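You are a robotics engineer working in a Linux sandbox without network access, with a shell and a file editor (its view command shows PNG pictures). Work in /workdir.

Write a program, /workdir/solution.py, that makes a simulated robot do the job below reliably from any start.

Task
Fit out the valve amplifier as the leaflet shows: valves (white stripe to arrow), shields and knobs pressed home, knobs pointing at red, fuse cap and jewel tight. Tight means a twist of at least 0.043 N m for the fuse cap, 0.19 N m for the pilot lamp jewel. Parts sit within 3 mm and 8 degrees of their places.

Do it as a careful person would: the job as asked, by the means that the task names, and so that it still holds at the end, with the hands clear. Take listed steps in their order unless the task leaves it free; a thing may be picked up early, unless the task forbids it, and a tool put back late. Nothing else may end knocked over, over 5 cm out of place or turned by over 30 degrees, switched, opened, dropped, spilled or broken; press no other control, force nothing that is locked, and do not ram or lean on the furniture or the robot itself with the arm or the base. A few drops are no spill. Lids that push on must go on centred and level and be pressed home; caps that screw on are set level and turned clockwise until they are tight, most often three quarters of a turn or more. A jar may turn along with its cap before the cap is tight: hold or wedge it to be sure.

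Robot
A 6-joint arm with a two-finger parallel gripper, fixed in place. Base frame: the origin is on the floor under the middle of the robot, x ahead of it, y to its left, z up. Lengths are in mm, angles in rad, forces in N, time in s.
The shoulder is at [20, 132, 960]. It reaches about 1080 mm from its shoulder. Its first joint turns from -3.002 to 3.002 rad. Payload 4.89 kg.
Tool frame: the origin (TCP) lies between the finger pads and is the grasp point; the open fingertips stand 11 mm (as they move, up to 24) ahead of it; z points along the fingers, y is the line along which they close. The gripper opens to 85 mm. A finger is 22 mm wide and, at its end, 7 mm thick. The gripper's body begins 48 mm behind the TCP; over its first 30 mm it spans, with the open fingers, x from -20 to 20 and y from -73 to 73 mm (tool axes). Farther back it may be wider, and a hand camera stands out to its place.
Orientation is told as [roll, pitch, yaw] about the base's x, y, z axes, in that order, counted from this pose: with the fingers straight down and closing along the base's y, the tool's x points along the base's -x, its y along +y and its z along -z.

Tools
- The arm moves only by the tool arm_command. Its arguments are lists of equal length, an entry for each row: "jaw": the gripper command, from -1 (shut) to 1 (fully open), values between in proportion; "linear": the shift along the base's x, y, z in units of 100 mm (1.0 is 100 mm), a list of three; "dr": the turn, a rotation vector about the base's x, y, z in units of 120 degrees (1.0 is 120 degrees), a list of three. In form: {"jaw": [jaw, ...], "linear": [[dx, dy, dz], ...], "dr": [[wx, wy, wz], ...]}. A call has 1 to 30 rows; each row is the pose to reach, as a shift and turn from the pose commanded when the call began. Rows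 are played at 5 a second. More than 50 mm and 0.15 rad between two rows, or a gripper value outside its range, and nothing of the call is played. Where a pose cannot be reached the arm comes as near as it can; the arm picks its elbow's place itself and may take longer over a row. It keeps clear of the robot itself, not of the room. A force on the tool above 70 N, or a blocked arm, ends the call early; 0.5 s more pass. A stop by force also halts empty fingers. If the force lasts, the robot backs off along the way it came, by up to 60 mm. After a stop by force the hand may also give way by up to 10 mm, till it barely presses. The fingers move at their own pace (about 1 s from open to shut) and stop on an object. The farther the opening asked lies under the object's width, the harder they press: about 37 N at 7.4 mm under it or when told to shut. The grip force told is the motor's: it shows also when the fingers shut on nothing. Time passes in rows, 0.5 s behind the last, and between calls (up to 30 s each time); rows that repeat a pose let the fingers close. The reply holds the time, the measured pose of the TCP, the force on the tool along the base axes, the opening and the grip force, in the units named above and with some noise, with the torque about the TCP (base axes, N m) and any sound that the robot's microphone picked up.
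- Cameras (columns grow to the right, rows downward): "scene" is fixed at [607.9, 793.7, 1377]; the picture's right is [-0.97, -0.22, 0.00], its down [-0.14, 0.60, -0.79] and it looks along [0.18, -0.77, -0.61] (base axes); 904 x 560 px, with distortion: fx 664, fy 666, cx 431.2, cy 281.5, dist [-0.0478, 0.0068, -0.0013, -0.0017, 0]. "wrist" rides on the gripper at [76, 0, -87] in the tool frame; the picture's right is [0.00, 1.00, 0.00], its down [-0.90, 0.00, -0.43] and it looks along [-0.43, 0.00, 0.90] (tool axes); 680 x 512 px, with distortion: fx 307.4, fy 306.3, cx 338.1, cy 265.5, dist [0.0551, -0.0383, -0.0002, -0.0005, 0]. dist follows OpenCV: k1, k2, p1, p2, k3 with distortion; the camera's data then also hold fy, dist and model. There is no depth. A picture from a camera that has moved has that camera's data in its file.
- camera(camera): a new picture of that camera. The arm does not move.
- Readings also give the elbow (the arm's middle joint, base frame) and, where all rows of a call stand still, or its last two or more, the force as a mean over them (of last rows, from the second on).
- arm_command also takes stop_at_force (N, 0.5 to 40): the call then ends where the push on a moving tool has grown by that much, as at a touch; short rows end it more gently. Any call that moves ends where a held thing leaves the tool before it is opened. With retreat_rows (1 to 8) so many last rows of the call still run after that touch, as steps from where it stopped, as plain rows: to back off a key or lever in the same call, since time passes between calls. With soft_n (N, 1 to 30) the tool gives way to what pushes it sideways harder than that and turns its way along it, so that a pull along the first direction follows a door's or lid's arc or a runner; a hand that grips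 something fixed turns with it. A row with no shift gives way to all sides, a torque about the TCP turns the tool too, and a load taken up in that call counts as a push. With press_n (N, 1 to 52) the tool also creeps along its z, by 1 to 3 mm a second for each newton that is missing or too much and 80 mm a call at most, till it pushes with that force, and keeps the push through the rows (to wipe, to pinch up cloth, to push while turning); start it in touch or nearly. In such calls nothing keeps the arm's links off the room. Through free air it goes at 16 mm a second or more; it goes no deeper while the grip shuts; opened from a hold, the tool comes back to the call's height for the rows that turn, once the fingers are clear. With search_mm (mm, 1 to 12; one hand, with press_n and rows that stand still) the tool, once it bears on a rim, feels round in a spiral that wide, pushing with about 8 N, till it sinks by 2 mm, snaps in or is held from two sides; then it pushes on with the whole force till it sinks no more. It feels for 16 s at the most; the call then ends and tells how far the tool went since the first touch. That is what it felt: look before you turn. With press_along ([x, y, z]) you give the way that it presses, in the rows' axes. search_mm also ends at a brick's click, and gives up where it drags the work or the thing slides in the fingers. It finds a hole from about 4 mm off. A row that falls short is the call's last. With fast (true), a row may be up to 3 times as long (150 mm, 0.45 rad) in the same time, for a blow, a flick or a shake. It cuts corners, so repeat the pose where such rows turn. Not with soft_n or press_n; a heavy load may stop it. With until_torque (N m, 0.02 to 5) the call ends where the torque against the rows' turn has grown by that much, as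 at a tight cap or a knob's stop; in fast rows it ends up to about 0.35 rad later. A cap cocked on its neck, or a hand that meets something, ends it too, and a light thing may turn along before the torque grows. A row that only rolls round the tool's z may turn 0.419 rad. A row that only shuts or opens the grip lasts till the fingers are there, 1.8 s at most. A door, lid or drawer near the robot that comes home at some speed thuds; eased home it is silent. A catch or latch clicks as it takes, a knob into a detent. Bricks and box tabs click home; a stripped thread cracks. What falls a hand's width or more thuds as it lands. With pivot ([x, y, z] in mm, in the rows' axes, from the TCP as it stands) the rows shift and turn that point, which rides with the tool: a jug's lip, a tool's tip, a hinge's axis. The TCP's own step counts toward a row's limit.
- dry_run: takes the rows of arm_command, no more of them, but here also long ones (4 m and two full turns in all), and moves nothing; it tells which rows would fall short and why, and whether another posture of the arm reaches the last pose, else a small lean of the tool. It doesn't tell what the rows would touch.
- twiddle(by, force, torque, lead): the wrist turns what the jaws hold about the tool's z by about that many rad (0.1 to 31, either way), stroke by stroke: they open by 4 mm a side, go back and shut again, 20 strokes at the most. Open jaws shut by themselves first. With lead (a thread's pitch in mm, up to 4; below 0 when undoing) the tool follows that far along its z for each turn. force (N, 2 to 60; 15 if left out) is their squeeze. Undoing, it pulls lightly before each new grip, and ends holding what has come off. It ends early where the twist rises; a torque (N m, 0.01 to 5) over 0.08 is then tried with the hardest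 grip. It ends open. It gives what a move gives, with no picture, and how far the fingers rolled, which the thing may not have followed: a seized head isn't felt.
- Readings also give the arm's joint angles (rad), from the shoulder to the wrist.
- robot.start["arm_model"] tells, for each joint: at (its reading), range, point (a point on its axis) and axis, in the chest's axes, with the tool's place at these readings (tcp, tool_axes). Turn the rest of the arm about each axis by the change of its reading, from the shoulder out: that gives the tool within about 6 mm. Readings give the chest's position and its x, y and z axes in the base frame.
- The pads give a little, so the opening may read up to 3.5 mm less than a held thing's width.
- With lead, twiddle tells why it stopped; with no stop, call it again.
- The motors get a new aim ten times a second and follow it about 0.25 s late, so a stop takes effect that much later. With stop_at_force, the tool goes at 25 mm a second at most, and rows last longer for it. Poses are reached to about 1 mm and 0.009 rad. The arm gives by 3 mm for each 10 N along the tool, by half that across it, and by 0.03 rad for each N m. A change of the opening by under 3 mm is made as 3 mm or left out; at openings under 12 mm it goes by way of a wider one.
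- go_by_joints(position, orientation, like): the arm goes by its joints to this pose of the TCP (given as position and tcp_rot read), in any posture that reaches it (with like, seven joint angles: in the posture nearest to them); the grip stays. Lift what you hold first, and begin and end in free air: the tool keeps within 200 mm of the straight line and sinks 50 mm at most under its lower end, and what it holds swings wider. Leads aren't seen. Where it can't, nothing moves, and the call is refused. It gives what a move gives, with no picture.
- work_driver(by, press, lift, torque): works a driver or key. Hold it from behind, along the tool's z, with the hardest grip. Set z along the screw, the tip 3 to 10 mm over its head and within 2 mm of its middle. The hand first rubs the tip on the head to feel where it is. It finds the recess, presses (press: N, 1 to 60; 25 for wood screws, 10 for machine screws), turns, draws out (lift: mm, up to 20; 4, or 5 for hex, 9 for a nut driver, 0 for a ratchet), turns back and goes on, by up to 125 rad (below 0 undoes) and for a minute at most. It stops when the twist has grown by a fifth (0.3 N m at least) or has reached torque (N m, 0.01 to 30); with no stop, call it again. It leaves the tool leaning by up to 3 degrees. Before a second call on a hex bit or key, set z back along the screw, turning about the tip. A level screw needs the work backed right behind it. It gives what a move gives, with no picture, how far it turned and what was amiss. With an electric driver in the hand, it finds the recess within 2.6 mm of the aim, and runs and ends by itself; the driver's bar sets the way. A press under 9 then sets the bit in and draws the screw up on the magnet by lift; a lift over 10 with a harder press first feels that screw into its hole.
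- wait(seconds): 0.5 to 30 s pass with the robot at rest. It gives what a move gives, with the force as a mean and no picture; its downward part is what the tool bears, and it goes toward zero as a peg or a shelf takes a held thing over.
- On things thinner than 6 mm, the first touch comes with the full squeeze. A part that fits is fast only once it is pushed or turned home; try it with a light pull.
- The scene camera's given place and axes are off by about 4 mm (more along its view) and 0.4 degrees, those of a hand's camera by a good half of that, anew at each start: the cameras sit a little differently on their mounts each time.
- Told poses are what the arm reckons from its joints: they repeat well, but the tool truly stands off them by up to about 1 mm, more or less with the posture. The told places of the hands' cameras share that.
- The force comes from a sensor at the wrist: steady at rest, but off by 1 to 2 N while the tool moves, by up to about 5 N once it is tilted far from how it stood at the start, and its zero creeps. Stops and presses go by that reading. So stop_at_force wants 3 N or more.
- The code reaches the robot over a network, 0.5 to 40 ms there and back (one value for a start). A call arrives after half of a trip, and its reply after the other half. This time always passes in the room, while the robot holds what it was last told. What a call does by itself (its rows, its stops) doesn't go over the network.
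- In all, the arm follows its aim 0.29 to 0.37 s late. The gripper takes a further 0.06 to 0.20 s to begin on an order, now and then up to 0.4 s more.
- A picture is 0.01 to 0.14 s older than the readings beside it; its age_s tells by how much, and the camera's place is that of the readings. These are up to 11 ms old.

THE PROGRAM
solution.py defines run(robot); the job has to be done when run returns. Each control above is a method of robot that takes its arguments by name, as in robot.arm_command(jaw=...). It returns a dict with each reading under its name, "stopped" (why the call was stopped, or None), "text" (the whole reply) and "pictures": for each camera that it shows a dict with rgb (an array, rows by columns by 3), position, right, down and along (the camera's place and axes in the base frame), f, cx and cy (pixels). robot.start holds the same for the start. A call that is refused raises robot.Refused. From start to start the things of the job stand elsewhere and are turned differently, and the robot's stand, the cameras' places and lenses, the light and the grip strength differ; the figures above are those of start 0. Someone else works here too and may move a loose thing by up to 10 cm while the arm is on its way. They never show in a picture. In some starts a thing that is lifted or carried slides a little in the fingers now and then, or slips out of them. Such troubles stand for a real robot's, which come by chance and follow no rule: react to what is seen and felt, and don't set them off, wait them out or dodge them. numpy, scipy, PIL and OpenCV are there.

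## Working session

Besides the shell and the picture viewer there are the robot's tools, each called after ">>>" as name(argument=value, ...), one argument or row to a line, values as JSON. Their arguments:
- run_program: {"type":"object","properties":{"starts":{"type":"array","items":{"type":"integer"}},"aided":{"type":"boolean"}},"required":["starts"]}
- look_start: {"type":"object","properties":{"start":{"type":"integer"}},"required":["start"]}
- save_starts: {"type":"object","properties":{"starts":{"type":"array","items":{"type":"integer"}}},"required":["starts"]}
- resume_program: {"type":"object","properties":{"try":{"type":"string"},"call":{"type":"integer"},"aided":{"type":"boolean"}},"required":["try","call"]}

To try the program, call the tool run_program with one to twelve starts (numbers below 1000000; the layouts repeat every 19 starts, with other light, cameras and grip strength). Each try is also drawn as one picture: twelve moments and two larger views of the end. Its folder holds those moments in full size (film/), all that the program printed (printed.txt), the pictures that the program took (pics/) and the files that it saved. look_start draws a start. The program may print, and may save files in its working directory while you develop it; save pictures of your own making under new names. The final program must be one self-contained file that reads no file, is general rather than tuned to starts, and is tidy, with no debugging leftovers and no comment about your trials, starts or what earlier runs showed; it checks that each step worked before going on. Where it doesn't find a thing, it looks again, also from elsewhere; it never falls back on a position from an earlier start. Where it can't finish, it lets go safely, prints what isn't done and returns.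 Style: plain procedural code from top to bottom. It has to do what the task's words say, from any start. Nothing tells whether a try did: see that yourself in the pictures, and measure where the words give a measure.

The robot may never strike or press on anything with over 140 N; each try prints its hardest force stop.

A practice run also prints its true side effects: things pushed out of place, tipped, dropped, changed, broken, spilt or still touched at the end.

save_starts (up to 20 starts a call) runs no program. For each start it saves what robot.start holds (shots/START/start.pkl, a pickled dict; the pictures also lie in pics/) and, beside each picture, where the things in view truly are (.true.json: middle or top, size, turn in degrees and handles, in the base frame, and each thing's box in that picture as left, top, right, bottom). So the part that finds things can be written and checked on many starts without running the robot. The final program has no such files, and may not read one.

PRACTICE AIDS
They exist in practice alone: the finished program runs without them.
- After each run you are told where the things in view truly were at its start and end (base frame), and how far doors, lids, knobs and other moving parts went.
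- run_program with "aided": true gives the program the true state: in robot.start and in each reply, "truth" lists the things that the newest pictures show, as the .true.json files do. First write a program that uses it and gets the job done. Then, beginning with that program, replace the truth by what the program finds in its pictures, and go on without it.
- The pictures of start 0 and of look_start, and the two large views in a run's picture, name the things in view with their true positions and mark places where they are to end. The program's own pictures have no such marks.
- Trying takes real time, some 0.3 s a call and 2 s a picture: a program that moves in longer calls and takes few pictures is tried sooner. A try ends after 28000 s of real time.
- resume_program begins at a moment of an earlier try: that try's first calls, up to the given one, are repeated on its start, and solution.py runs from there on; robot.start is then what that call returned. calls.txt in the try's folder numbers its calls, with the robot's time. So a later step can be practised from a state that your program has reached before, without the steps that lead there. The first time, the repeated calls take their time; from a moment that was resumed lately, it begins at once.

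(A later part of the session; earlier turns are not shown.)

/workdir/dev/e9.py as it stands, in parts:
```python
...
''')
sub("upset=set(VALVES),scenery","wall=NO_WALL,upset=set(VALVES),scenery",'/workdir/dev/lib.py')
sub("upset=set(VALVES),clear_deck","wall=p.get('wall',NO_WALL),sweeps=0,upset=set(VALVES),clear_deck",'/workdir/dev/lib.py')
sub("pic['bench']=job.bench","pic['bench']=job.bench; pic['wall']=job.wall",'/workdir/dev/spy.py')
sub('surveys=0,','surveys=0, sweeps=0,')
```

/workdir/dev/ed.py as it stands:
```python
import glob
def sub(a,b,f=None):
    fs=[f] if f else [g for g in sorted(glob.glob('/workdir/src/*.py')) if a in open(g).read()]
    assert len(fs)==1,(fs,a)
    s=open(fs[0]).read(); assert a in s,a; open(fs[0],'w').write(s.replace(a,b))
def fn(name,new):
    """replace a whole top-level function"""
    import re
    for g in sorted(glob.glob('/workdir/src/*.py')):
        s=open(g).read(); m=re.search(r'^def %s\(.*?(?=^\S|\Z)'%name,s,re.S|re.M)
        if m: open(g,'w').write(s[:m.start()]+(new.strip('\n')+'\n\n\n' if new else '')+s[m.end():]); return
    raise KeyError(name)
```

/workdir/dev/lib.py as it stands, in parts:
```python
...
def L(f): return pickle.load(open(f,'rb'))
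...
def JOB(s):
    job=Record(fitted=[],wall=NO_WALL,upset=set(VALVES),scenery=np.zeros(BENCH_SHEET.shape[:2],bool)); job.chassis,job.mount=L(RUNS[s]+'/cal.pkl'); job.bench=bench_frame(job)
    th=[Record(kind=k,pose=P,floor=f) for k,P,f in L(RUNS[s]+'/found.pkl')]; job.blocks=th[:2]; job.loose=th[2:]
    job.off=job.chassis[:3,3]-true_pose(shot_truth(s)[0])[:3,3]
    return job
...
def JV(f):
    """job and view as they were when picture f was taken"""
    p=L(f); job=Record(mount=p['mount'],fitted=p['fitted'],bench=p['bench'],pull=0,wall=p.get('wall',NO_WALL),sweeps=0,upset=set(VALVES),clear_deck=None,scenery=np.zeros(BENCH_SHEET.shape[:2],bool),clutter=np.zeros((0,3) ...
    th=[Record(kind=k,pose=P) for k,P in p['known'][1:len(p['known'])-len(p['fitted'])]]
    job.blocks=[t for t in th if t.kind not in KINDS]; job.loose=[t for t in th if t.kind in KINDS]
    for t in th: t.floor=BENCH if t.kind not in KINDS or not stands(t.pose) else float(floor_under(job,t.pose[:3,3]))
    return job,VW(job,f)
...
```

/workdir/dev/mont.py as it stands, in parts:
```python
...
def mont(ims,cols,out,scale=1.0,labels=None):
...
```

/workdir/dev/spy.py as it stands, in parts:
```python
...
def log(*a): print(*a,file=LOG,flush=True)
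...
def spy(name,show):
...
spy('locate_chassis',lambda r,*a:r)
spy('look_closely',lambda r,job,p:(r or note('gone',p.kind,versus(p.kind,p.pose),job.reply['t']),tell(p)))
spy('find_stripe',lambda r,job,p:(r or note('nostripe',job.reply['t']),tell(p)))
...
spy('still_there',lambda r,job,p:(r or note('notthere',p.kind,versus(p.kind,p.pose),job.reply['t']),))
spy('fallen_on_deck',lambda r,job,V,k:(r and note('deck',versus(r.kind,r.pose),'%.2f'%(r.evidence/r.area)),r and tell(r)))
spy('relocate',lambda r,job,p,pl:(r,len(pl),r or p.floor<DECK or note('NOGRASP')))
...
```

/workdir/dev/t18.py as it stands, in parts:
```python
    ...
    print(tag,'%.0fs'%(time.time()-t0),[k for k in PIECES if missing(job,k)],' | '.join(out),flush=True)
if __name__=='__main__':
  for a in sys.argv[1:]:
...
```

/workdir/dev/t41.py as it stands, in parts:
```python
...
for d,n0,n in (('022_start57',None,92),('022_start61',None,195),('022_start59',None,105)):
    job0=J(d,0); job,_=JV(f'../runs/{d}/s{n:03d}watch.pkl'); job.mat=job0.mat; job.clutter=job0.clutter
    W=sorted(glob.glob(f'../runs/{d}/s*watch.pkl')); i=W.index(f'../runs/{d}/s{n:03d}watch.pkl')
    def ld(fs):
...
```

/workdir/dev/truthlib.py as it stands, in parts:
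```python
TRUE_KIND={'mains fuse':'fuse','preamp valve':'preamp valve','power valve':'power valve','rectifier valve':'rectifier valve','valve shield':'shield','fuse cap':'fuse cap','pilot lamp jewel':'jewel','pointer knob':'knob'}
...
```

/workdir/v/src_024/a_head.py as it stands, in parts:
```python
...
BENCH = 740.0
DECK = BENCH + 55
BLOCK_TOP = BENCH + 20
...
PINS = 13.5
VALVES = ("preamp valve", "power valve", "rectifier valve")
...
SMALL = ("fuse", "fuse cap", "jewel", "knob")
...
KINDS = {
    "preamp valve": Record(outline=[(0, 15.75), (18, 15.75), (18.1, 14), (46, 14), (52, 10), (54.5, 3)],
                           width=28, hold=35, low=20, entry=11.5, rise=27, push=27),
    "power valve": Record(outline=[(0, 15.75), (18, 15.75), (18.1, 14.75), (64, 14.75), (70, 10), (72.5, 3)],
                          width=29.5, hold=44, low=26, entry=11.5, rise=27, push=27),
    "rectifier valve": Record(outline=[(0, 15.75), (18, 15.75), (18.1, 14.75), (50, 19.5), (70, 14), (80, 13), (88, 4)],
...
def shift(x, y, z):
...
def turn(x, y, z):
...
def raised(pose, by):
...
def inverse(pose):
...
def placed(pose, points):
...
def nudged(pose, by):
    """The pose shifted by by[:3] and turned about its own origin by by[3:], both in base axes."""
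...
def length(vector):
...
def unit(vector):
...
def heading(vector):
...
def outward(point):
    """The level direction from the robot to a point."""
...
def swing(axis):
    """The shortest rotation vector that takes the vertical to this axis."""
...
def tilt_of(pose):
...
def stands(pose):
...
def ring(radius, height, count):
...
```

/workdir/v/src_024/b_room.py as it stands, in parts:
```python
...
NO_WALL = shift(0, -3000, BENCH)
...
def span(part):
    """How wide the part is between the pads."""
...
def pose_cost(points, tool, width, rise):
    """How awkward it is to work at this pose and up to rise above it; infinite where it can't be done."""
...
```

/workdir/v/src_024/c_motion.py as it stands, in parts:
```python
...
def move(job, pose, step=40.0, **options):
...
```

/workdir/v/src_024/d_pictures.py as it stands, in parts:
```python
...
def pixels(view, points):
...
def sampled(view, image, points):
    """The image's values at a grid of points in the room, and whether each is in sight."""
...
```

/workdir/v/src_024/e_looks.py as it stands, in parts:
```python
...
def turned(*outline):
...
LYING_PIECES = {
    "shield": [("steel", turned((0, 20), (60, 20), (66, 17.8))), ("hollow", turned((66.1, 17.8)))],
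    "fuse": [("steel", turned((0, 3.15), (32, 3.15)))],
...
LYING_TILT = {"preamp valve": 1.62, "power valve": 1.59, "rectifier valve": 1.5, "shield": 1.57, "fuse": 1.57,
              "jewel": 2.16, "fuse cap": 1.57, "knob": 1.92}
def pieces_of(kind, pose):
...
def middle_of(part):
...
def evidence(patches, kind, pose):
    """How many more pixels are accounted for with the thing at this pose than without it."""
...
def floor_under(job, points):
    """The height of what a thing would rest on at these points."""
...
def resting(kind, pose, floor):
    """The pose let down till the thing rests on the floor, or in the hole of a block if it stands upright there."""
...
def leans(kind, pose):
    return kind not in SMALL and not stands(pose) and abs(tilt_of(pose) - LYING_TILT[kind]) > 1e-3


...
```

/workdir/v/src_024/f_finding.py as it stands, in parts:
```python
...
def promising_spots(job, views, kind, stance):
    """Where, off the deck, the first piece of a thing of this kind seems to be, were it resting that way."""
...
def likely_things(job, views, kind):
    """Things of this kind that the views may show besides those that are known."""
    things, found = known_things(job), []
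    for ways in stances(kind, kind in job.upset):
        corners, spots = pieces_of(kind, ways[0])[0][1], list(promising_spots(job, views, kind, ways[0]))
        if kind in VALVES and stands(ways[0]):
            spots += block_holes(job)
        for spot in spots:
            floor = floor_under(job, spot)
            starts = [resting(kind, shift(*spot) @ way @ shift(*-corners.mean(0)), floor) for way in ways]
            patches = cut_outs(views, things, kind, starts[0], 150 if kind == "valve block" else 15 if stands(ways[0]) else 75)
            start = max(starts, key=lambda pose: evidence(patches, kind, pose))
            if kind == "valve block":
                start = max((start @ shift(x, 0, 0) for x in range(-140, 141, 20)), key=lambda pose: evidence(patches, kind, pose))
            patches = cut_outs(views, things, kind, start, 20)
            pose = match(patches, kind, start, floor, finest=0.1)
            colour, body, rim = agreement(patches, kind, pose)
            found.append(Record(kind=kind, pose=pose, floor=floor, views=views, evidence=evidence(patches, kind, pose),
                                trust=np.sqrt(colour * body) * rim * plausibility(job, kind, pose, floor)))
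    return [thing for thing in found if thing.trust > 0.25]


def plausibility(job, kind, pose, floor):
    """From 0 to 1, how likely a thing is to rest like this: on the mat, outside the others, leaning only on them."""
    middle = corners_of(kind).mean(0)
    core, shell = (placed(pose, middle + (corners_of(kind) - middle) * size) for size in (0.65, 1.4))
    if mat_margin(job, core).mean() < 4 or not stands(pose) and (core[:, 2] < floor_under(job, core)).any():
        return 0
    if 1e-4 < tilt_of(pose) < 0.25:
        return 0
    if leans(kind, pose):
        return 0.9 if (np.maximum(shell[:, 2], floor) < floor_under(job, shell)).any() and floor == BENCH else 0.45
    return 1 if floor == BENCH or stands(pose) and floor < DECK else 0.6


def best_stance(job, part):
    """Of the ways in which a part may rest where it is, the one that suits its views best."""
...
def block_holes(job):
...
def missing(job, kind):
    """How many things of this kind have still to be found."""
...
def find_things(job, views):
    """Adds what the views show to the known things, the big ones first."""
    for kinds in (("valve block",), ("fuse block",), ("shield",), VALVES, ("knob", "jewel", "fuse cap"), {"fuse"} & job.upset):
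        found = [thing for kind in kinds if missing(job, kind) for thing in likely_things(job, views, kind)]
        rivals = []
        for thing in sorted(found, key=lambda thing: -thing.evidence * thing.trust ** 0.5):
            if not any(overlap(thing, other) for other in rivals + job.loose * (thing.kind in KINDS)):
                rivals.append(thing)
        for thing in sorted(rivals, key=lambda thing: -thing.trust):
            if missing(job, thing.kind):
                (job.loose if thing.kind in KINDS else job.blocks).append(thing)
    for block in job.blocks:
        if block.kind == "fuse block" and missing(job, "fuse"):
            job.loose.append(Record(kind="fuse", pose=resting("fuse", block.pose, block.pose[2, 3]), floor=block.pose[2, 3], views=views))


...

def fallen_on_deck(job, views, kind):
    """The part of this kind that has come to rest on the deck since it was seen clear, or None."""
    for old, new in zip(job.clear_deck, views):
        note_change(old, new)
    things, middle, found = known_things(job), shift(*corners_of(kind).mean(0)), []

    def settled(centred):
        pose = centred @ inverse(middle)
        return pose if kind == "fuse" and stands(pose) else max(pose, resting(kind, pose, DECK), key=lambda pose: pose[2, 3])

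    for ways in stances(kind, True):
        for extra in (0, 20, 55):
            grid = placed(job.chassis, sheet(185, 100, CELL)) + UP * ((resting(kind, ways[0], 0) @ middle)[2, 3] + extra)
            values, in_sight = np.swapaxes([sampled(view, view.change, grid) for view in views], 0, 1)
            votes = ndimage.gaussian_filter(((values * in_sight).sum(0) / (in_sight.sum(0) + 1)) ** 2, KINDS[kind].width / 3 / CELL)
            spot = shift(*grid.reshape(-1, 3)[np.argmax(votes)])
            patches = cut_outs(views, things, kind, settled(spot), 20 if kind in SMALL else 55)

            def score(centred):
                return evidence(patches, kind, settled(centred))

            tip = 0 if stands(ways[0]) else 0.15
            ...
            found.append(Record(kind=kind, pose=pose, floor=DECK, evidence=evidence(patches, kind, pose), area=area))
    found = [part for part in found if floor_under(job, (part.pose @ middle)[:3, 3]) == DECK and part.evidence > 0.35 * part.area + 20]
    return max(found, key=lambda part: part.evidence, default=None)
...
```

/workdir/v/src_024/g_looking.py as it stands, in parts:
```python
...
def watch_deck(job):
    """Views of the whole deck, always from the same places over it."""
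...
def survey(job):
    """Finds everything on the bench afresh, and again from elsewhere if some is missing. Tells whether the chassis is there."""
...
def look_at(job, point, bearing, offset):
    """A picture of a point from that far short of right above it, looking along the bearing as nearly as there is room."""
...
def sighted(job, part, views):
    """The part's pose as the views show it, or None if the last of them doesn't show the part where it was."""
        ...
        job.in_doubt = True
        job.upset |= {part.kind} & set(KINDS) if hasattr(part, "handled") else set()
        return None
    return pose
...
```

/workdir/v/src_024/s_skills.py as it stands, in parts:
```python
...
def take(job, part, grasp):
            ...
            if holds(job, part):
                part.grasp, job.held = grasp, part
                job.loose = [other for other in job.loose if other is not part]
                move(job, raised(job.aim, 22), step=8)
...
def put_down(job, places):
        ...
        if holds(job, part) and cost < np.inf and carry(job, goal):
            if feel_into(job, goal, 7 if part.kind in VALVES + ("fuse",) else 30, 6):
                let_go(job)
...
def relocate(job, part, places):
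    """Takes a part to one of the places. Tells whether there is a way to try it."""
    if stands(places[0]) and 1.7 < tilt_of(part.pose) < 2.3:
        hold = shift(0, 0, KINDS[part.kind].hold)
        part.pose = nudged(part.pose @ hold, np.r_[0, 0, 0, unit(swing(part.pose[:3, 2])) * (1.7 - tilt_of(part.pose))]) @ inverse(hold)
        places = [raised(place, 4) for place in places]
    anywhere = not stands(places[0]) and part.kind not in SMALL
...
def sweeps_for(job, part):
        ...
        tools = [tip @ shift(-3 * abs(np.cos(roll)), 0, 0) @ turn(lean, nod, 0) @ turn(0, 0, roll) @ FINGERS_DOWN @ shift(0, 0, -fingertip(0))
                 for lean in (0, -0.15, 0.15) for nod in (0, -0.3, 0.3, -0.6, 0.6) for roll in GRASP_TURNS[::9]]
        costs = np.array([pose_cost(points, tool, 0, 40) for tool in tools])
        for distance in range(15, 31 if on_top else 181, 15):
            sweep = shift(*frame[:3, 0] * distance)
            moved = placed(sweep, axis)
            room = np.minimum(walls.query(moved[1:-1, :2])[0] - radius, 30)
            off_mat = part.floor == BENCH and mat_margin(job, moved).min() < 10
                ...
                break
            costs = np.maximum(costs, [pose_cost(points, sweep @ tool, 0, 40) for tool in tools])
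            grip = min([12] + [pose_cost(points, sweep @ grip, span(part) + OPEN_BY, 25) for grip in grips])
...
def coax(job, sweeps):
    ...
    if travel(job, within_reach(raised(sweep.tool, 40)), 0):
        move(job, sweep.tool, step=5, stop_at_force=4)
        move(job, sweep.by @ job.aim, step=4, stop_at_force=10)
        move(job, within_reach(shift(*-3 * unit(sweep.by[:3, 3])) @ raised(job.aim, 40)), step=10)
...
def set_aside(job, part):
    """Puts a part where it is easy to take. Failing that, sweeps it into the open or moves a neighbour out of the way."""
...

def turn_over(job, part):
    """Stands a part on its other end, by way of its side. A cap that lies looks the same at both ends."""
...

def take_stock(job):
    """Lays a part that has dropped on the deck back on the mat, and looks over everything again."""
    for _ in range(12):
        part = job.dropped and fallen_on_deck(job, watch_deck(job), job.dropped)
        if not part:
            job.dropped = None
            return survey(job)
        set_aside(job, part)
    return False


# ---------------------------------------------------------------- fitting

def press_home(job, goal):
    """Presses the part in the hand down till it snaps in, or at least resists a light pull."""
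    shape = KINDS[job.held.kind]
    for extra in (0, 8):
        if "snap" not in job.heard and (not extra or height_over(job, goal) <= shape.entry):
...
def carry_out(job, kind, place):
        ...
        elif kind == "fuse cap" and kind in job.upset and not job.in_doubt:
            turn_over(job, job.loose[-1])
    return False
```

```bash
cd /workdir && for d in runs/0{10,11,14,15,16,17,20}_*; do [ -f $d/log.txt ] && grep -H "left the tool\|thud" $d/log.txt | grep -v NOTE | cut -c1-260; done; echo; for d in runs/02{2,3}_*; do echo "$d: $(cat $d/printed.txt | cut -c1-900)"; done
```

```text
runs/011_start10/log.txt:1007.6 move<push_chassis_back 7  [841.4, 138.0, 780.1] e [7.6, 0.1, -0.9] 0.003 F [0.4, 0.0, 0.5] Tz 0.01 op 85.1 stops so far: 2, the hardest at 70 N | stopped in row 5: the held thing left the tool; the commanded pose is now the meas
runs/014_start30/log.txt:1265.5 move<push_chassis_back 7  [795.1, 336.2, 780.4] e [10.5, -0.6, -0.6] 0.003 F [-0.7, 0.3, -0.8] Tz -0.03 op 84.7 stopped in row 5: the held thing left the tool; the commanded pose is now the measured one
runs/014_start33/log.txt:327.6 travel<carry 35  [853.5, 297.8, 946.5] e [153.2, -141.2, 109.5] 2.545 F [-0.4, -0.9, 0.1] Tz 0.02 op 0.0 stopped in row 8: the held thing left the tool; the commanded pose is now the measured one
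runs/014_start37/log.txt:353.7 travel<carry 13  [888.1, 11.2, 875.9] e [0.5, -0.3, -0.1] 0.002 F [0.4, 0.2, 0.0] Tz 0.01 op 0.0 stopped in row 13: the held thing left the tool; the commanded pose is now the measured one
runs/020_start38/log.txt:358.6 travel<carry 45  [859.4, 264.4, 929.0] e [-0.5, -0.2, 39.5] 0.003 F [0.0, 0.0, -0.3] Tz 0.02 op 0.0 stopped in row 21: the held thing left the tool; the commanded pose is now the measured one
runs/020_start43/log.txt:721.3 travel<carry 27  [911.9, -82.9, 912.7] e [321.7, 264.7, 119.2] 1.604 F [0.4, -0.1, -0.4] Tz 0.01 op 0.0 stopped in row 5: the held thing left the tool; the commanded pose is now the measured one
runs/020_start48/log.txt:1097.1 move<push_chassis_back 6  [846.3, 138.6, 781.0] e [5.8, 0.2, 0.0] 0.001 F [1.1, 1.9, 0.2] Tz -0.1 op 85.1 stopped in row 5: the held thing left the tool; the commanded pose is now the measured one
runs/020_start55/log.txt:288.0 move<take 4  [694.5, 481.4, 795.7] e [0.7, 0.1, 1.7] 0.007 F [0.5, 1.2, 1.6] Tz -0.04 op 0.0 stopped in row 4: the held thing left the tool; the commanded pose is now the measured one
runs/020_start55/log.txt:773.3 travel<carry 24  [887.4, 396.5, 909.3] e [179.2, 331.2, 114.9] 0.944 F [-0.1, 0.1, -1.2] Tz 0.0 op 0.0 stopped in row 5: the held thing left the tool; the commanded pose is now the measured one
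runs/020_start55/log.txt:865.4 travel<carry 6  [887.5, 397.5, 852.3] e [0.7, 0.9, -0.1] 0.015 F [0.2, 0.0, -0.7] Tz 0.0 op 0.0 stopped in row 3: the held thing left the tool; the commanded pose is now the measured one
runs/020_start55/log.txt:960.6 travel<carry 6  [887.3, 397.5, 852.8] e [0.3, 0.8, 0.4] 0.009 F [0.3, -0.5, -0.5] Tz 0.02 op 0.0 stopped in row 6: the held thing left the tool; the commanded pose is now the measured one
runs/020_start55/log.txt:1016.7 travel<carry 6  [887.7, 397.6, 852.7] e [0.7, 0.8, 0.3] 0.011 F [0.3, 0.2, -0.4] Tz 0.02 op 0.0 stopped in row 3: the held thing left the tool; the commanded pose is now the measured one
runs/020_start55/log.txt:1110.0 travel<carry 6  [887.5, 397.5, 852.0] e [0.7, 0.7, -0.4] 0.01 F [0.1, 0.2, -1.0] Tz 0.02 op 0.0 stopped in row 3: the held thing left the tool; the commanded pose is now the measured one
runs/020_start55/log.txt:1242.9 travel<carry 6  [887.7, 397.7, 852.1] e [0.7, 1.0, -0.3] 0.013 F [-0.1, 0.3, -0.8] Tz 0.0 op 0.0 stopped in row 3: the held thing left the tool; the commanded pose is now the measured one
runs/020_start55/log.txt:1337.3 travel<carry 6  [888.6, 396.8, 853.2] e [1.4, 0.3, 0.8] 0.011 F [0.1, 0.4, -0.8] Tz -0.01 op 0.0 stopped in row 3: the held thing left the tool; the commanded pose is now the measured one
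runs/020_start55/log.txt:1470.7 travel<carry 6  [887.6, 397.2, 852.0] e [0.6, 0.6, -0.4] 0.008 F [-0.1, 0.4, -0.6] Tz 0.02 op 0.0 stopped in row 3: the held thing left the tool; the commanded pose is now the measured one

runs/022_start57: Not done: part 6 of 13, a power valve.
Not done: part 7 of 13, a rectifier valve.
Not done: part 8 of 13, a fuse.
Not done: part 9 of 13, a fuse cap.
Not done: part 10 of 13, a jewel.
Not done: part 11 of 13, a knob.
Not done: part 12 of 13, a knob.
Not done: part 13 of 13, a knob.
DROP preamp valve 183.3; FAILED preamp valve 186.0; deck None; survey 243.1 ; aside pre ; 508.8 travel<carry heard: thud; DROP power valve 511.8; FAILED power valve 514.8; deck None; survey 571.0 ; DROP power valve 683.5; FAILED power valve 686.5; deck ('power valve [831.1 253.4 810.6] t85 err [-0.6 -1.4 -2.1 -0.   5.8]', np.float64(0.81)); NOGRASP; deck ('power valve [830.8 254.3 810.6] t84 err [-0.5 -1.6 -2.9 -0.   7.3]', np.float64(0.8)); NOGRASP; deck ('power valve [830.3 252.8 810.7] t90 err [ 0.2 -0.2  0.1  0.   1.4]', np.float64(0.82)); NOGRASP; deck ('power valve [830.3 252.1 810.6] t88 err [ 0.2  0.4 -0.4  0.   2.6]', np.float64(0.81)); NOGRASP; deck ('power valve [830.2 253.3 810.7] t90 err [ 0.2 -0.3  0.2  0.   1.1]', np.float64(0.82)); NOGRASP; survey 863.3 ; misplaced power valve [896.2 696.3 756.1] t91 err [ -96.5 -420.6   55.5    0.    -0.1]; gone power valve [-108.  -388.
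runs/022_start58: Not done: part 4 of 13, a shield.
Not done: part 5 of 13, a power valve.
Not done: part 6 of 13, a power valve.
Not done: part 7 of 13, a rectifier valve.
Not done: part 8 of 13, a fuse.
Not done: part 9 of 13, a fuse cap.
Not done: part 10 of 13, a jewel.
Not done: part 11 of 13, a knob.
Not done: part 12 of 13, a knob.
Not done: part 13 of 13, a knob.
inhand shield [ -9.7  -8.5 -19.9   0.   29.4] 301.4; FAILED shield 336.4; gone shield [-25.7   2.3 -12.    0.   90. ] 339.7; survey 372.4 ; misplaced shield [ 693.6 -388.2  740. ] t0 err [ 34.2 425.  -12.    0.   90. ]; 392.7 travel<look_at the forearm leant on something, up to 50 N | stops so far: 1 | stopped in row 16: the arm was blocked (forearm on someth; gone shield [ 34.2 425.  -12.    0.   90. ] 392.7; 393.8 travel<look_from the forearm leant on something, up to 62 N | hardest press of base, trunk or arm so far: 52 N | stops so far: 2 | stoppe; survey 422.4 ; misplaced shield [ 913.5 -411.2  740. ] t0 err [-185.7  448.   -12.     0.    90. ]; 443.6 travel<look_at the forearm leant on something, up to 50 N | hardest press of base, trunk or arm so far: 52 N | stops so far: 3 | stoppe; gone shield [-185.7  448.   -12.     0.    90. ] 443.6; survey 479.0 ; misplaced shield [ 726.7 -3
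runs/022_start59: DROP preamp valve 121.2; FAILED preamp valve 124.1; deck None; survey 179.3 ; aside pre ; aside pre ; DROP power valve 552.0; FAILED power valve 555.1; deck ('power valve [845.9  49.8 811. ] t91 err [-0.5  0.4  1.4  0.   0.2]', np.float64(0.86)); deck None; survey 671.9 ; aside pow ; aside pow ; DROP power valve 878.6; FAILED power valve 881.8; deck ('power valve [981.5   7.4 810.6] t82 err [ 0.1  4.3 -3.7  0.   9. ]', np.float64(0.82)); deck None; survey 1052.6 ; aside pow ; DROP knob 1625.6; FAILED knob 1628.2; deck ('knob [812.1 170.6 797.5] t0 err [ 0.3 -0.5  0.5 -6.9  8. ]', np.float64(0.74)); deck None; survey 1737.1  | cpu 180
runs/022_start61: Not done: part 6 of 13, a power valve.
Not done: part 7 of 13, a rectifier valve.
Not done: part 8 of 13, a fuse.
Not done: part 9 of 13, a fuse cap.
Not done: part 10 of 13, a jewel.
Not done: part 11 of 13, a knob.
Not done: part 12 of 13, a knob.
Not done: part 13 of 13, a knob.
DROP preamp valve 122.5; FAILED preamp valve 125.3; deck None; survey 181.0 ; aside pre ; 397.3 travel<carry heard: thud; DROP shield 400.8; FAILED shield 403.9; deck None; survey 459.8 ; 578.5 travel<carry the forearm leant on something, up to 57 N | hardest press of base, trunk or arm so far: 55 N | stops so far: 1 | stoppe; 580.0 travel<carry the forearm leant on something, up to 24 N | hardest press of base, trunk or arm so far: 55 N | stops so far: 2 | stoppe; 587.1 let_go<put_down the forearm leant on something, up to 71 N | hardest press of base, trunk or arm so far: 64 N | stops so far: 3 | stoppe; aside shi DOUBT; deck None; survey 701.2 ['jewel']; aside shi ; DROP shield 785.6; FAILED shield 788.7; deck ('shield [780.7   2.6 816.5] t92 err [-10.7 -28.7 -54.6  -0.   -1.5]', np.float64(0.26)); deck ('shield [780.6   3.2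 815.7] t91 err [-10.7 -29.3 -54.3  -0.   -0.7]', np.float64(
runs/023_start57: Not done: part 6 of 13, a power valve.
Not done: part 7 of 13, a rectifier valve.
Not done: part 8 of 13, a fuse.
Not done: part 9 of 13, a fuse cap.
Not done: part 10 of 13, a jewel.
Not done: part 11 of 13, a knob.
Not done: part 12 of 13, a knob.
Not done: part 13 of 13, a knob.
358.7 travel<carry heard: thud; DROP; FAIL power  364; survey; misplaced power valve [720.7 357.  760. ] t0 err [  -0.9   -3.7   13.5 -123.     0. ]; nostripe 442.6; survey; misplaced power valve [720.5 355.5 760. ] t0 err [  -0.7   -2.2   13.5 -123.     0. ]; nostripe 542.8; survey; misplaced power valve [720.2 356.8 760. ] t0 err [  -0.4   -3.5   13.5 -123.     0. ]; nostripe 660.5; survey; misplaced power valve [719.7 353.7 760. ] t0 err [   0.1   -0.4   13.5 -123.     0. ]; nostripe 718.8; survey; misplaced power valve [720.3 356.4 760. ] t0 err [  -0.5   -3.    13.5 -123.     0. ]; nostripe 775.6; survey; misplaced power valve [720.2 355.8 760. ] t0 err [  -0.3   -2.3   13.5 -123.     0. ]; nostripe 833.1; survey; misplaced power valve [720.  355.3 760. ] t0 err [  -0.2   -2.    13.5 -123.     0. ]; nostripe 891.9; survey; misplaced power valve [721.1 356.9 760. ] t0 err [  -1.3   -
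runs/023_start58: Not done: part 8 of 13, a fuse.
Not done: part 9 of 13, a fuse cap.
Not done: part 10 of 13, a jewel.
Not done: part 11 of 13, a knob.
Not done: part 12 of 13, a knob.
Not done: part 13 of 13, a knob.
DROP; FAIL power  357; survey; aside; DROP; FAIL power  563; deck [-0.9  0.7  1.6 -0.  -1.9] 0.83; aside?; survey; aside; 844.0 travel<carry heard: thud; DROP; FAIL rectif 850; deck [ 1.5 -3.3  3.9  0.  -5.9] 0.83; aside?; survey; aside; inhand rectifier valve [ 2.9  1.   0.1  2.8 -0.2] 1054.4; DROP; FAIL fuse 1131; deck [ 0.9  0.6  1.3  0.  21.9] 0.64; aside?; survey; aside; aside; aside; aside; aside; aside; aside; aside; aside; aside; aside | cpu 111
runs/023_start61: n.py", line 1697, in play
    if r['t']-SPY.since>900: raise RuntimeError('stuck')
                             ^^^^^^^^^^^^^^^^^^^^^^^^^^^
RuntimeError: stuck

inhand preamp valve [ 0.9  0.   0.3 -4.1 -0.1] 107.7; 298.3 travel<carry heard: thud; DROP; FAIL shield 304; survey; aside; 437.0 travel<carry stopped in row 21: the held thing left the tool; the commanded pose is now the measured one; FAIL shield 440; deck [-2.5  4.7 -1.6 -0.  -5.8] 0.75; aside?; survey; aside; inhand shield [ -0.2   1.9   0.4   0.  179.8] 629.2; FAIL shield 670; inhand shield [  0.3   2.3  -0.5   0.  179.7] 689.1; FAIL shield 729; inhand shield [ -0.    1.9   0.3   0.  179.8] 748.5; FAIL shield 789; inhand shield [  0.5   2.6   0.5   0.  179.8] 807.0; FAIL shield 848; inhand shield [  0.7   1.8  -1.    0.  179.7] 866.4; FAIL shield 907; inhand shield [ -0.1   2.8  -0.7   0.  179.7] 925.9; FAIL shield 966; inhand shield [ -0.3   1.9   0.4   0.  180. ] 985.8; 1015.0 travel<carry stopped in row 10: the held thing left the tool; the commanded pose is now the measured one; 
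runs/023_start62: Not done: part 2 of 13, a preamp valve.
Not done: part 3 of 13, a shield.
Not done: part 4 of 13, a shield.
Not done: part 5 of 13, a power valve.
Not done: part 6 of 13, a power valve.
Not done: part 7 of 13, a rectifier valve.
Not done: part 8 of 13, a fuse.
Not done: part 9 of 13, a fuse cap.
Not done: part 10 of 13, a jewel.
Not done: part 11 of 13, a knob.
Not done: part 12 of 13, a knob.
Not done: part 13 of 13, a knob.
DROP; FAIL preamp 118; survey; aside; aside; coax False [-14.9  -1.7]; aside?; survey; coax False [-14.9  -1.5]; aside?; survey; coax False [-14.9  -1.7]; aside?; survey; coax False [-15.   -0.3]; aside?; survey; misplaced knob [686.4 171.2 740. ] t0 err [   1.1    4.9    0.  -179.7    0. ]; coax False [-15.   -0.6]; aside?; survey; coax False [-15.   -0.1]; aside?; survey; coax False [-15.   -0.1]; aside?; survey; coax False [-15.    0.1]; aside?; survey; coax False [-15.   -0.1]; aside?; survey; coax False [-15.    0.3]; aside? | cpu 250
runs/023_start64: Not done: part 8 of 13, a fuse.
Not done: part 9 of 13, a fuse cap.
Not done: part 10 of 13, a jewel.
Not done: part 11 of 13, a knob.
Not done: part 12 of 13, a knob.
Not done: part 13 of 13, a knob.
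pull 37; aside; aside; survey; inhand preamp valve [-2.   2.5  0.4  1.4 -0.1] 335.2; DROP; FAIL shield 456; survey; aside; DROP; FAIL power  652; survey; aside; DROP; FAIL power  849; deck [ 0.2  0.4 -3.3  0.   6.1] 0.90; aside?; survey; aside; 1171.6 travel<carry heard: thud; DROP; FAIL fuse 1177; survey; misplaced fuse [695.7 182.8 744. ] t0 err [195.8 179.5  52.    0.    0. ]; gone fuse [195.8 179.5  52.    0.    0. ] 1242.5; survey; misplaced fuse [1023.3  303.4  743.1] t90 err [-118.7   67.7   68.8   -0.   -90. ]; gone fuse [-84.2 114.2  56.   -0.   -0. ] 1296.2; survey; misplaced fuse [695.3 182.4 744. ] t0 err [196.  179.9  52.    0.    0. ]; gone fuse [196.  179.9  52.    0.    0. ] 1339.4; survey; misplaced fuse [695.4 183.4 744. ] t0 err [195.9 178.9  52.    0.    0. ]; gone fuse [195.9 178.9  52.    0.    0. ] 1381.7; survey; misplaced fuse [695.4 182.7 744. ] t0 err [196.  17
runs/023_start68: Not done: the chassis isn't back in its place.
Not done: part 4 of 13, a shield.
Not done: part 5 of 13, a power valve.
Not done: part 6 of 13, a power valve.
Not done: part 7 of 13, a rectifier valve.
Not done: part 8 of 13, a fuse.
Not done: part 9 of 13, a fuse cap.
Not done: part 10 of 13, a jewel.
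Not done: part 11 of 13, a knob.
Not done: part 12 of 13, a knob.
Not done: part 13 of 13, a knob.
pull 117; aside; aside; aside; aside; aside; survey; aside; 646.0 travel<carry heard: thud; DROP; FAIL shield 652; survey; aside; inhand shield [  0.9  -0.8  -0.1   0.  179.9] 793.7; FAIL shield 834; inhand shield [  1.3   0.1  -0.3   0.  179.9] 853.4; FAIL shield 894; inhand shield [  0.9  -0.5  -0.2   0.  179.7] 912.9; FAIL shield 953; inhand shield [  1.1  -0.7   0.4   0.  179.7] 972.8; FAIL shield 1013; inhand shield [  1.1   0.5  -0.2   0.  179.9] 1032.3; FAIL shield 1073; inhand shield [  1.9  -0.   -0.1   0.  179.8] 1092.6; FAIL shield 1133; inhand shield [  1.6  -0.2  -0.6   0.  179.8] 1152.4; FAIL shield 1193; inhand shield [  1.4  -0.1   0.4   0.  179.6] 1211.7; FAIL shield 1252; inhand shield [  1.6   0.1  -0.3   0.  179.7] 1272.0; FAIL shield 1312; inhand shield [  1.4  -0.6  -0.7   0.  178.6] 1330.4; FAIL shield 1370 | cpu 81
```

```bash
cd /workdir/dev && export OMP_NUM_THREADS=1 && cat > t43.py <<'E'
from lib import *
# every close picture in which a shield is truly not upright
ims=[];lab=[]
for d in sorted(glob.glob('../runs/02[0-3]_*')+glob.glob('../runs/014_*')):
    seen={}
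    for f in sorted(glob.glob(d+'/s*at.pkl')):
        p=L(f)
        if 'known' not in p: continue
        for t in p['truth'] or []:
            if t['name']=='valve shield' and t.get('tilt',0)>30 and length(np.array(t['centre'])-p['position'])<260:
                key=tuple(np.round(np.array(t['centre'])/15))
                seen[key]=seen.get(key,0)+1
                if seen[key]>3 or len(seen)>3: continue
                job,v=JV(f); c=pixels(v,np.array(t['centre'],float)); k=240/150
                M=np.array([[k,0,120-k*c[0]],[0,k,120-k*c[1]]])
                ims.append(np.uint8(255*(np.clip(cv2.warpAffine(v.rgb[...,::-1].copy(),M,(240,240),flags=cv2.INTER_CUBIC),0,255)/255)**.8)); lab.append(d[8:11]+d[-2:]+' '+f[-9:-6]+' t%d y%d'%(t['tilt'],t['yaw']))
print(len(ims)); mont(ims[:42],7,'../v/a.png',.9,lab)
E
python t43.py
```

```text
25
```

View /workdir/v/a.png

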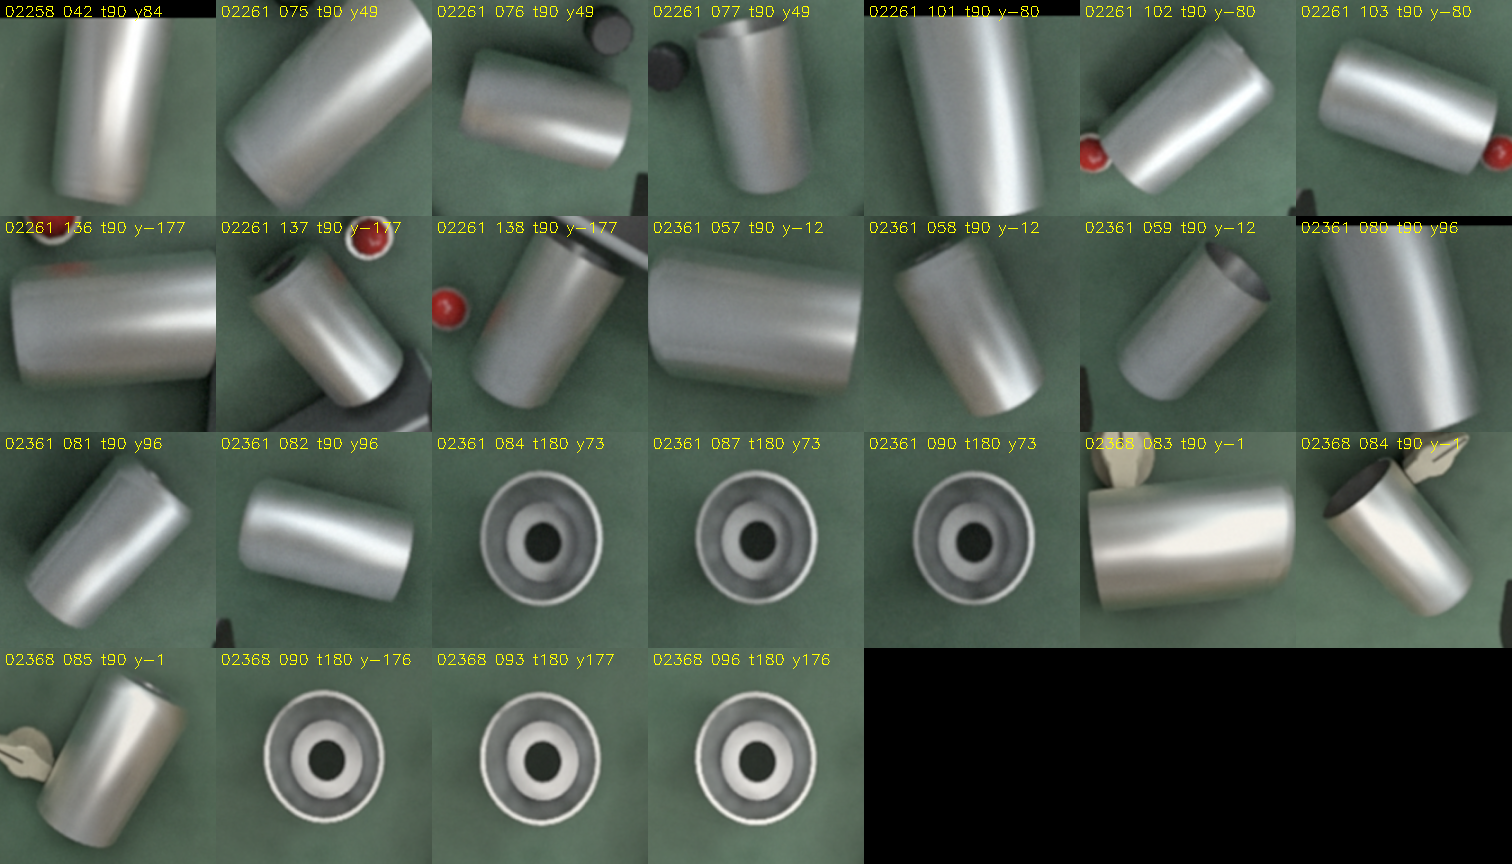

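```bash
cd /workdir && grep -n "coax" runs/023_start62/log.txt | cut -c1-220 | head -24; grep -n "PIC" runs/023_start62/log.txt | awk '{print $2,$3}' | sed -n 28,62p | tr '\n' ' '
```

```text
207:327.8 travel<coax 16  [737.5, -15.0, 826.7] e [-0.2, 0.2, -0.2] 0.002 F [-1.1, -1.5, -1.6] Tz 0.12 op 0.0 
208:330.1 move<coax 10 {'stop_at_force': 4} [737.5, -14.9, 796.9] e [-0.2, 0.3, 10.0] 0.002 F [-1.4, -0.9, -0.2] Tz 0.08 op 0.0 stopped in row 9: the force on the tool changed by as much as was asked; the commanded pose 
209:331.9 move<coax 5 {'stop_at_force': 10} [722.4, -17.1, 797.3] e [-0.2, -0.5, 0.4] 0.0 F [-1.0, -1.0, -1.4] Tz 0.08 op 0.0 
210:333.8 move<coax 6  [725.6, -16.3, 836.8] e [0.0, -0.1, -0.1] 0.0 F [-1.6, -1.3, -2.0] Tz 0.11 op 0.0 
211:NOTE coax False [-14.9  -1.7]
212:>> coax 0.0s None
255:396.2 travel<coax 15  [735.1, -18.8, 827.2] e [-0.0, -0.3, 0.0] 0.002 F [-0.6, -1.1, -1.5] Tz 0.07 op 0.0 
256:398.6 move<coax 10 {'stop_at_force': 4} [734.9, -18.8, 796.4] e [-0.2, -0.3, 9.2] 0.004 F [-1.5, -1.1, -0.9] Tz 0.07 op 0.0 stopped in row 9: the force on the tool changed by as much as was asked; the commanded pose 
257:400.3 move<coax 5 {'stop_at_force': 10} [720.6, -20.7, 796.4] e [0.6, -0.4, 0.0] 0.002 F [-0.9, -1.1, -1.5] Tz 0.07 op 0.0 
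258:402.2 move<coax 6  [723.1, -20.3, 836.2] e [0.1, -0.3, -0.2] 0.002 F [-1.2, -1.0, -2.1] Tz 0.04 op 0.0 
259:NOTE coax False [-14.9  -1.5]
260:>> coax 0.0s None
303:464.1 travel<coax 14  [734.3, 34.5, 816.8] e [0.3, -0.1, 0.4] 0.002 F [-0.2, 0.0, 0.1] Tz 0.04 op 0.0 
304:466.8 move<coax 10 {'stop_at_force': 4} [734.4, 34.4, 776.7] e [0.4, -0.2, 0.3] 0.002 F [-0.3, 0.0, 0.2] Tz 0.03 op 0.0 
305:469.3 move<coax 9 {'stop_at_force': 10} [737.9, 4.7, 775.9] e [0.5, -0.1, -0.5] 0.002 F [-0.5, 0.6, 0.4] Tz 0.01 op 0.0 
306:471.2 move<coax 6  [737.7, 7.6, 816.4] e [0.6, -0.2, -0.0] 0.002 F [-0.4, 0.0, -0.3] Tz 0.02 op 0.0 
307:NOTE coax False [-14.9  -1.7]
308:>> coax 0.0s None
351:537.3 travel<coax 28  [733.3, -36.5, 827.5] e [0.8, 0.0, 0.6] 0.002 F [-1.5, -0.7, -0.8] Tz 0.09 op 0.0 
352:539.8 move<coax 10 {'stop_at_force': 4} [733.3, -36.5, 794.9] e [0.8, 0.0, 8.0] 0.001 F [-1.4, -0.9, 0.0] Tz 0.1 op 0.0 stopped in row 10: the force on the tool changed by as much as was asked; the commanded pose now
353:541.5 move<coax 5 {'stop_at_force': 10} [718.4, -37.2, 795.4] e [0.1, -0.4, 0.5] 0.002 F [-1.1, -0.9, -1.0] Tz 0.09 op 0.0 
354:543.4 move<coax 6  [721.2, -37.0, 834.9] e [-0.1, -0.3, 0.0] 0.002 F [-1.5, -0.8, -1.4] Tz 0.06 op 0.0 
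355:NOTE coax False [-15.   -0.3]
356:>> coax 0.1s None
27 survey 28 survey 29 survey 30 survey 31 survey 32 at 33 at 34 close 35 held 36 watch 37 watch 38 watch 39 watch 40 at 41 at 42 close 43 at 44 at 45 close 46 at 47 survey 48 survey 49 survey 50 survey 51 survey 52 survey 53 survey 54 survey 55 survey 56 at 57 survey 58 survey 59 survey 60 survey 61 survey 
```

```bash
cd /workdir/dev && export OMP_NUM_THREADS=1 && cat > e10.py <<'E'
from ed import *
# valves that stand on a block beside its holes
sub('''        corners, spots = pieces_of(kind, ways[0])[0][1], list(promising_spots(job, views, kind, ways[0]))
        if kind in VALVES and stands(ways[0]):
            spots += block_holes(job)
        for spot in spots:
            floor = floor_under(job, spot)
''','''        corners = pieces_of(kind, ways[0])[0][1]
        spots = [(spot, floor_under(job, spot)) for spot in promising_spots(job, views, kind, ways[0])]
        if kind in VALVES and stands(ways[0]):
            spots = [(spot, floor + PINS * (floor > BENCH)) for spot, floor in spots] + [(hole, BLOCK_TOP) for hole in block_holes(job)]
        for spot, floor in spots:
''')
sub('''floor=floor, views=views, evidence=evidence(patches, kind, pose),''','''floor=floor, views=views, handled=False, evidence=evidence(patches, kind, pose),''')
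sub('''    return 1 if floor == BENCH or stands(pose) and floor < DECK else 0.6''','''    if kind in VALVES and stands(pose) and floor > BENCH:
        over_hole = any(length((hole - pose[:3, 3])[:2]) < 7 for hole in block_holes(job))
        return 1 if over_hole == (floor == BLOCK_TOP) else 0.6
    return 1 if floor == BENCH or stands(pose) and floor < DECK else 0.6''')
sub('''        if block.kind == "fuse block" and missing(job, "fuse"):
            job.loose.append(Record(kind="fuse", pose=resting("fuse", block.pose, block.pose[2, 3]), floor=block.pose[2, 3], views=views))''',
'''        if block.kind == "fuse block" and missing(job, "fuse") and job.dropped != "fuse":
            top = block.pose[2, 3]
            job.loose.append(Record(kind="fuse", pose=resting("fuse", block.pose, top), floor=top, views=views, handled=False))''')
sub('''        job.upset |= {part.kind} & set(KINDS) if hasattr(part, "handled") else set()
''','''        if part.handled:
            job.upset.add(part.kind)
''')
fn('look_closely','''
def end_for_end(part):
    """The part's pose, were it the other way round."""
    middle = shift(0, 0, KINDS[part.kind].outline[-1][0] / 2)
    return part.pose @ middle @ turn(0, np.pi, 0) @ inverse(middle)


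def hole_sign(views, pose, inner):
    """How much darker a shield's top is at this radius than near its edge, in the view that faces it best."""
    top = pose @ shift(0, 0, 66)
    view = max(views, key=lambda view: unit((view.pose - top)[:3, 3]) @ top[:3, 2])
    light, _ = sampled(view, np.log(view.rgb[..., 1] + 10), placed(top, [ring(radius, 0, 24) for radius in (inner, 14.5)]))
    return np.quantile(light[1] - light[0], 0.3)


def wrong_way_round(shield):
    """Whether a shield's open foot is where its pose has its top."""
    if stands(shield.pose):
        return hole_sign(shield.views[-1:], shield.pose, 7) < 0.2
    return hole_sign(shield.views[-3:], shield.pose, 4) < hole_sign(shield.views[-3:], end_for_end(shield), 4)


def look_closely(job, part):
    """Refines a part's pose from right above it, and from both ends if it has fallen. Tells whether it is still there."""
    middle = middle_of(part)
    fallen = not part.handled and (not stands(part.pose) or part.kind in job.upset & set(SMALL) and part.floor == BENCH)
    ends = (0, np.pi) if fallen and part.kind not in VALVES else ()
    part.views = part.views + [look_at(job, middle, heading(part.pose[:, 2]) + end, 40 + 3 * span(part)) for end in ends]
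    part.views.append(look_at(job, middle, heading(outward(middle)), 0))
    if fallen:
        part.pose = best_stance(job, part)
    pose = sighted(job, part, part.views)
    if pose is None:
        return False
    part.pose = pose
    if part.kind == "shield" and "shield" in job.upset and (fallen or stands(pose)) and wrong_way_round(part):
        part.pose = end_for_end(part)
    return True
''')
fn('turn_over','')
sub('''            turn_over(job, job.loose[-1])''','''            job.loose[-1].pose = end_for_end(job.loose[-1])''')
sub('''    "shield": [("steel", turned((0, 20), (60, 20), (66, 17.8))), ("hollow", turned((66.1, 17.8)))],''','''    "shield": [("steel", turned((0, 20), (60, 20), (66, 17.8)))],''')
# leaning is only what lies between standing and lying
sub('''not stands(pose) and abs(tilt_of(pose) - LYING_TILT[kind]) > 1e-3''','''abs(pose[2, 2]) < 0.999 and abs(tilt_of(pose) - LYING_TILT[kind]) > 0.003''')
# small parts are let go a little above their place
sub('''    if stands(places[0]) and 1.7 < tilt_of(part.pose) < 2.3:
        hold = shift(0, 0, KINDS[part.kind].hold)
        part.pose = nudged(part.pose @ hold, np.r_[0, 0, 0, unit(swing(part.pose[:3, 2])) * (1.7 - tilt_of(part.pose))]) @ inverse(hold)
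        places = [raised(place, 4) for place in places]''','''    if part.kind in SMALL and stands(places[0]) and 1 < tilt_of(part.pose) < 2.3:
        hold, beyond = shift(0, 0, KINDS[part.kind].hold), max(tilt_of(part.pose) - 1.7, 0)
        part.pose = nudged(part.pose @ hold, np.r_[0, 0, 0, -beyond * unit(swing(part.pose[:3, 2]))]) @ inverse(hold)
        places = [raised(place, 4) for place in places]''')
sub('''7 if part.kind in VALVES + ("fuse",) else 30, 6)''','''7 if part.kind in VALVES else 4.5 if part.kind == "fuse" else 30, 6)''')
# sweeps
sub('''for lean in (0, -0.15, 0.15) for nod''','''for lean in (0, -0.15, 0.15, -0.35, 0.35) for nod''')
sub('''        for distance in range(15, 31 if on_top else 181, 15):''','''        for distance in (26,) if on_top else range(15, 181, 15):''')
sub('''            moved = placed(sweep, axis)
''','''            moved = axis + sweep[:3, 3] / (2 if on_top else 1)
''')
sub('''            costs = np.maximum(costs, [pose_cost(points, sweep @ tool, 0, 40) for tool in tools])''','''            costs = np.maximum(costs, [cost < np.inf and pose_cost(points, sweep @ tool, 0, 40) for cost, tool in zip(costs, tools)])''')
sub('''        move(job, sweep.tool, step=5, stop_at_force=4)
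''','''        if not move(job, sweep.tool, step=5, stop_at_force=4):
            move(job, raised(job.aim, -2.5))
''')
sub('''                part.grasp, job.held = grasp, part
''','''                part.grasp, job.held, job.dropped = grasp, part, None
''')
fn('take_stock','''
def take_stock(job):
    """Looks over everything again. A dropped part is first sought on the deck, the less strictly the longer it stays lost."""
    strictness = 1
    for _ in range(12):
        part = job.dropped and fallen_on_deck(job, watch_deck(job), job.dropped, strictness)
        if part:
            set_aside(job, part)
        elif not survey(job):
            break
        elif job.dropped and missing(job, job.dropped):
            strictness *= 0.6
            job.dropped = job.dropped if strictness > 0.3 else None
        else:
            return True
    return False
''')
sub('def fallen_on_deck(job, views, kind):','def fallen_on_deck(job, views, kind, strictness):')
sub('part.evidence > 0.35 * part.area + 20]','part.evidence > strictness * (0.35 * part.area + 20)]')
sub('lambda r,job,V,k:(r and','lambda r,job,V,k,s:(r and','/workdir/dev/spy.py')
sub('clear_deck=None,scenery','clear_deck=None,dropped=None,scenery','/workdir/dev/lib.py')
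sub('job=Record(fitted=[],wall=NO_WALL,','job=Record(fitted=[],dropped=None,wall=NO_WALL,','/workdir/dev/lib.py')
E
python e10.py; grep -n "DROP fuse" -A14 ../runs/023_start64/log.txt | cut -c1-120
cat > t44.py <<'E'
from plan import *
import lib
def deck(d,n,kind,strict=0.1):
    job,_=JV(f'../runs/{d}/s{n:03d}watch.pkl')
    W=sorted(glob.glob(f'../runs/{d}/s*watch.pkl')); i=W.index(f'../runs/{d}/s{n:03d}watch.pkl')
    def ld(fs):
        V=[]
        for f in fs: j,v=JV(f); v.deck=v.matrix@j.chassis[:,[0,1,3]]; V.append(v)
        return V
    k=i
    while k>0 and len(L(W[k-4])['fitted'])==len(job.fitted): k-=4
    job.clear_deck=ld(W[k:k+4]); V=ld(W[i:i+4]); p=fallen_on_deck(job,V,kind,strict)
    T={(tuple(t['centre']),t['tilt']) for v in V for t in v.truth if TRUE_KIND.get(t['name'])==kind}
    print(d,n,kind,p and (middle_of(p),np.degrees(tilt_of(p.pose)).round(),round(p.evidence),p.area),T)
    return job,V,p
if __name__=='__main__':
    job,V,p=deck(sys.argv[1],int(sys.argv[2]),sys.argv[3])
    mont([np.uint8(v.rgb[...,::-1]).copy() for v in V]+[cv2.cvtColor(np.uint8(v.change*255),8) for v in V],4,'../v/a.png',.65)
E
```

```text
680:NOTE DROP fuse 1174.6
681-1175.9 set_fingers<let_go 1  [923.9, 397.0, 962.9] e [0.0, 0.0, 0.0] 0.0 F [-0.2, -0.5, 1.1] Tz -0.01 op 14.8 
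682-1177.0 let_go<put_down 2  [922.1, 395.5, 982.0] e [0.0, -0.6, 0.1] 0.006 F [-0.1, -0.7, 1.1] Tz 0.0 op 14.8 
683-NOTE FAIL fuse 1177
684->> fit 0.3s (None, 'cost 3.0 tilt 14')
685-1183.9 travel<look_from 23  [856.0, 298.1, 975.3] e [0.3, -0.7, 0.3] 0.005 F [0.0, -0.4, 1.3] Tz 0.02 op 85.2 
686-PIC 149 watch
687-1189.7 travel<look_from 22  [835.4, 347.6, 984.9] e [-0.0, -0.6, -0.1] 0.011 F [-0.1, -1.0, 1.1] Tz 0.03 op 85.2 
688-PIC 150 watch
689-1192.4 travel<look_from 10  [876.5, 158.2, 984.9] e [0.3, 0.0, -0.1] 0.01 F [0.3, -0.2, 1.3] Tz 0.0 op 85.2 
690-PIC 151 watch
691-1198.2 travel<look_from 22  [884.4, 208.0, 974.9] e [0.1, 0.4, -0.1] 0.009 F [0.2, -0.3, 1.6] Tz 0.01 op 85.2 
692-PIC 152 watch
693->> watch_deck 0.3s 
694->> fallen_on_deck 0.4s (None, None)
```

```bash
cd /workdir/dev && export OMP_NUM_THREADS=1 && python t44.py 023_start64 149 fuse
```

```text
023_start64 149 fuse (array([889.86, 366.32, 806.36]), np.float64(57.0), 200, np.int64(946)) {((892.0, 361.0, 812.0), 0)}
```

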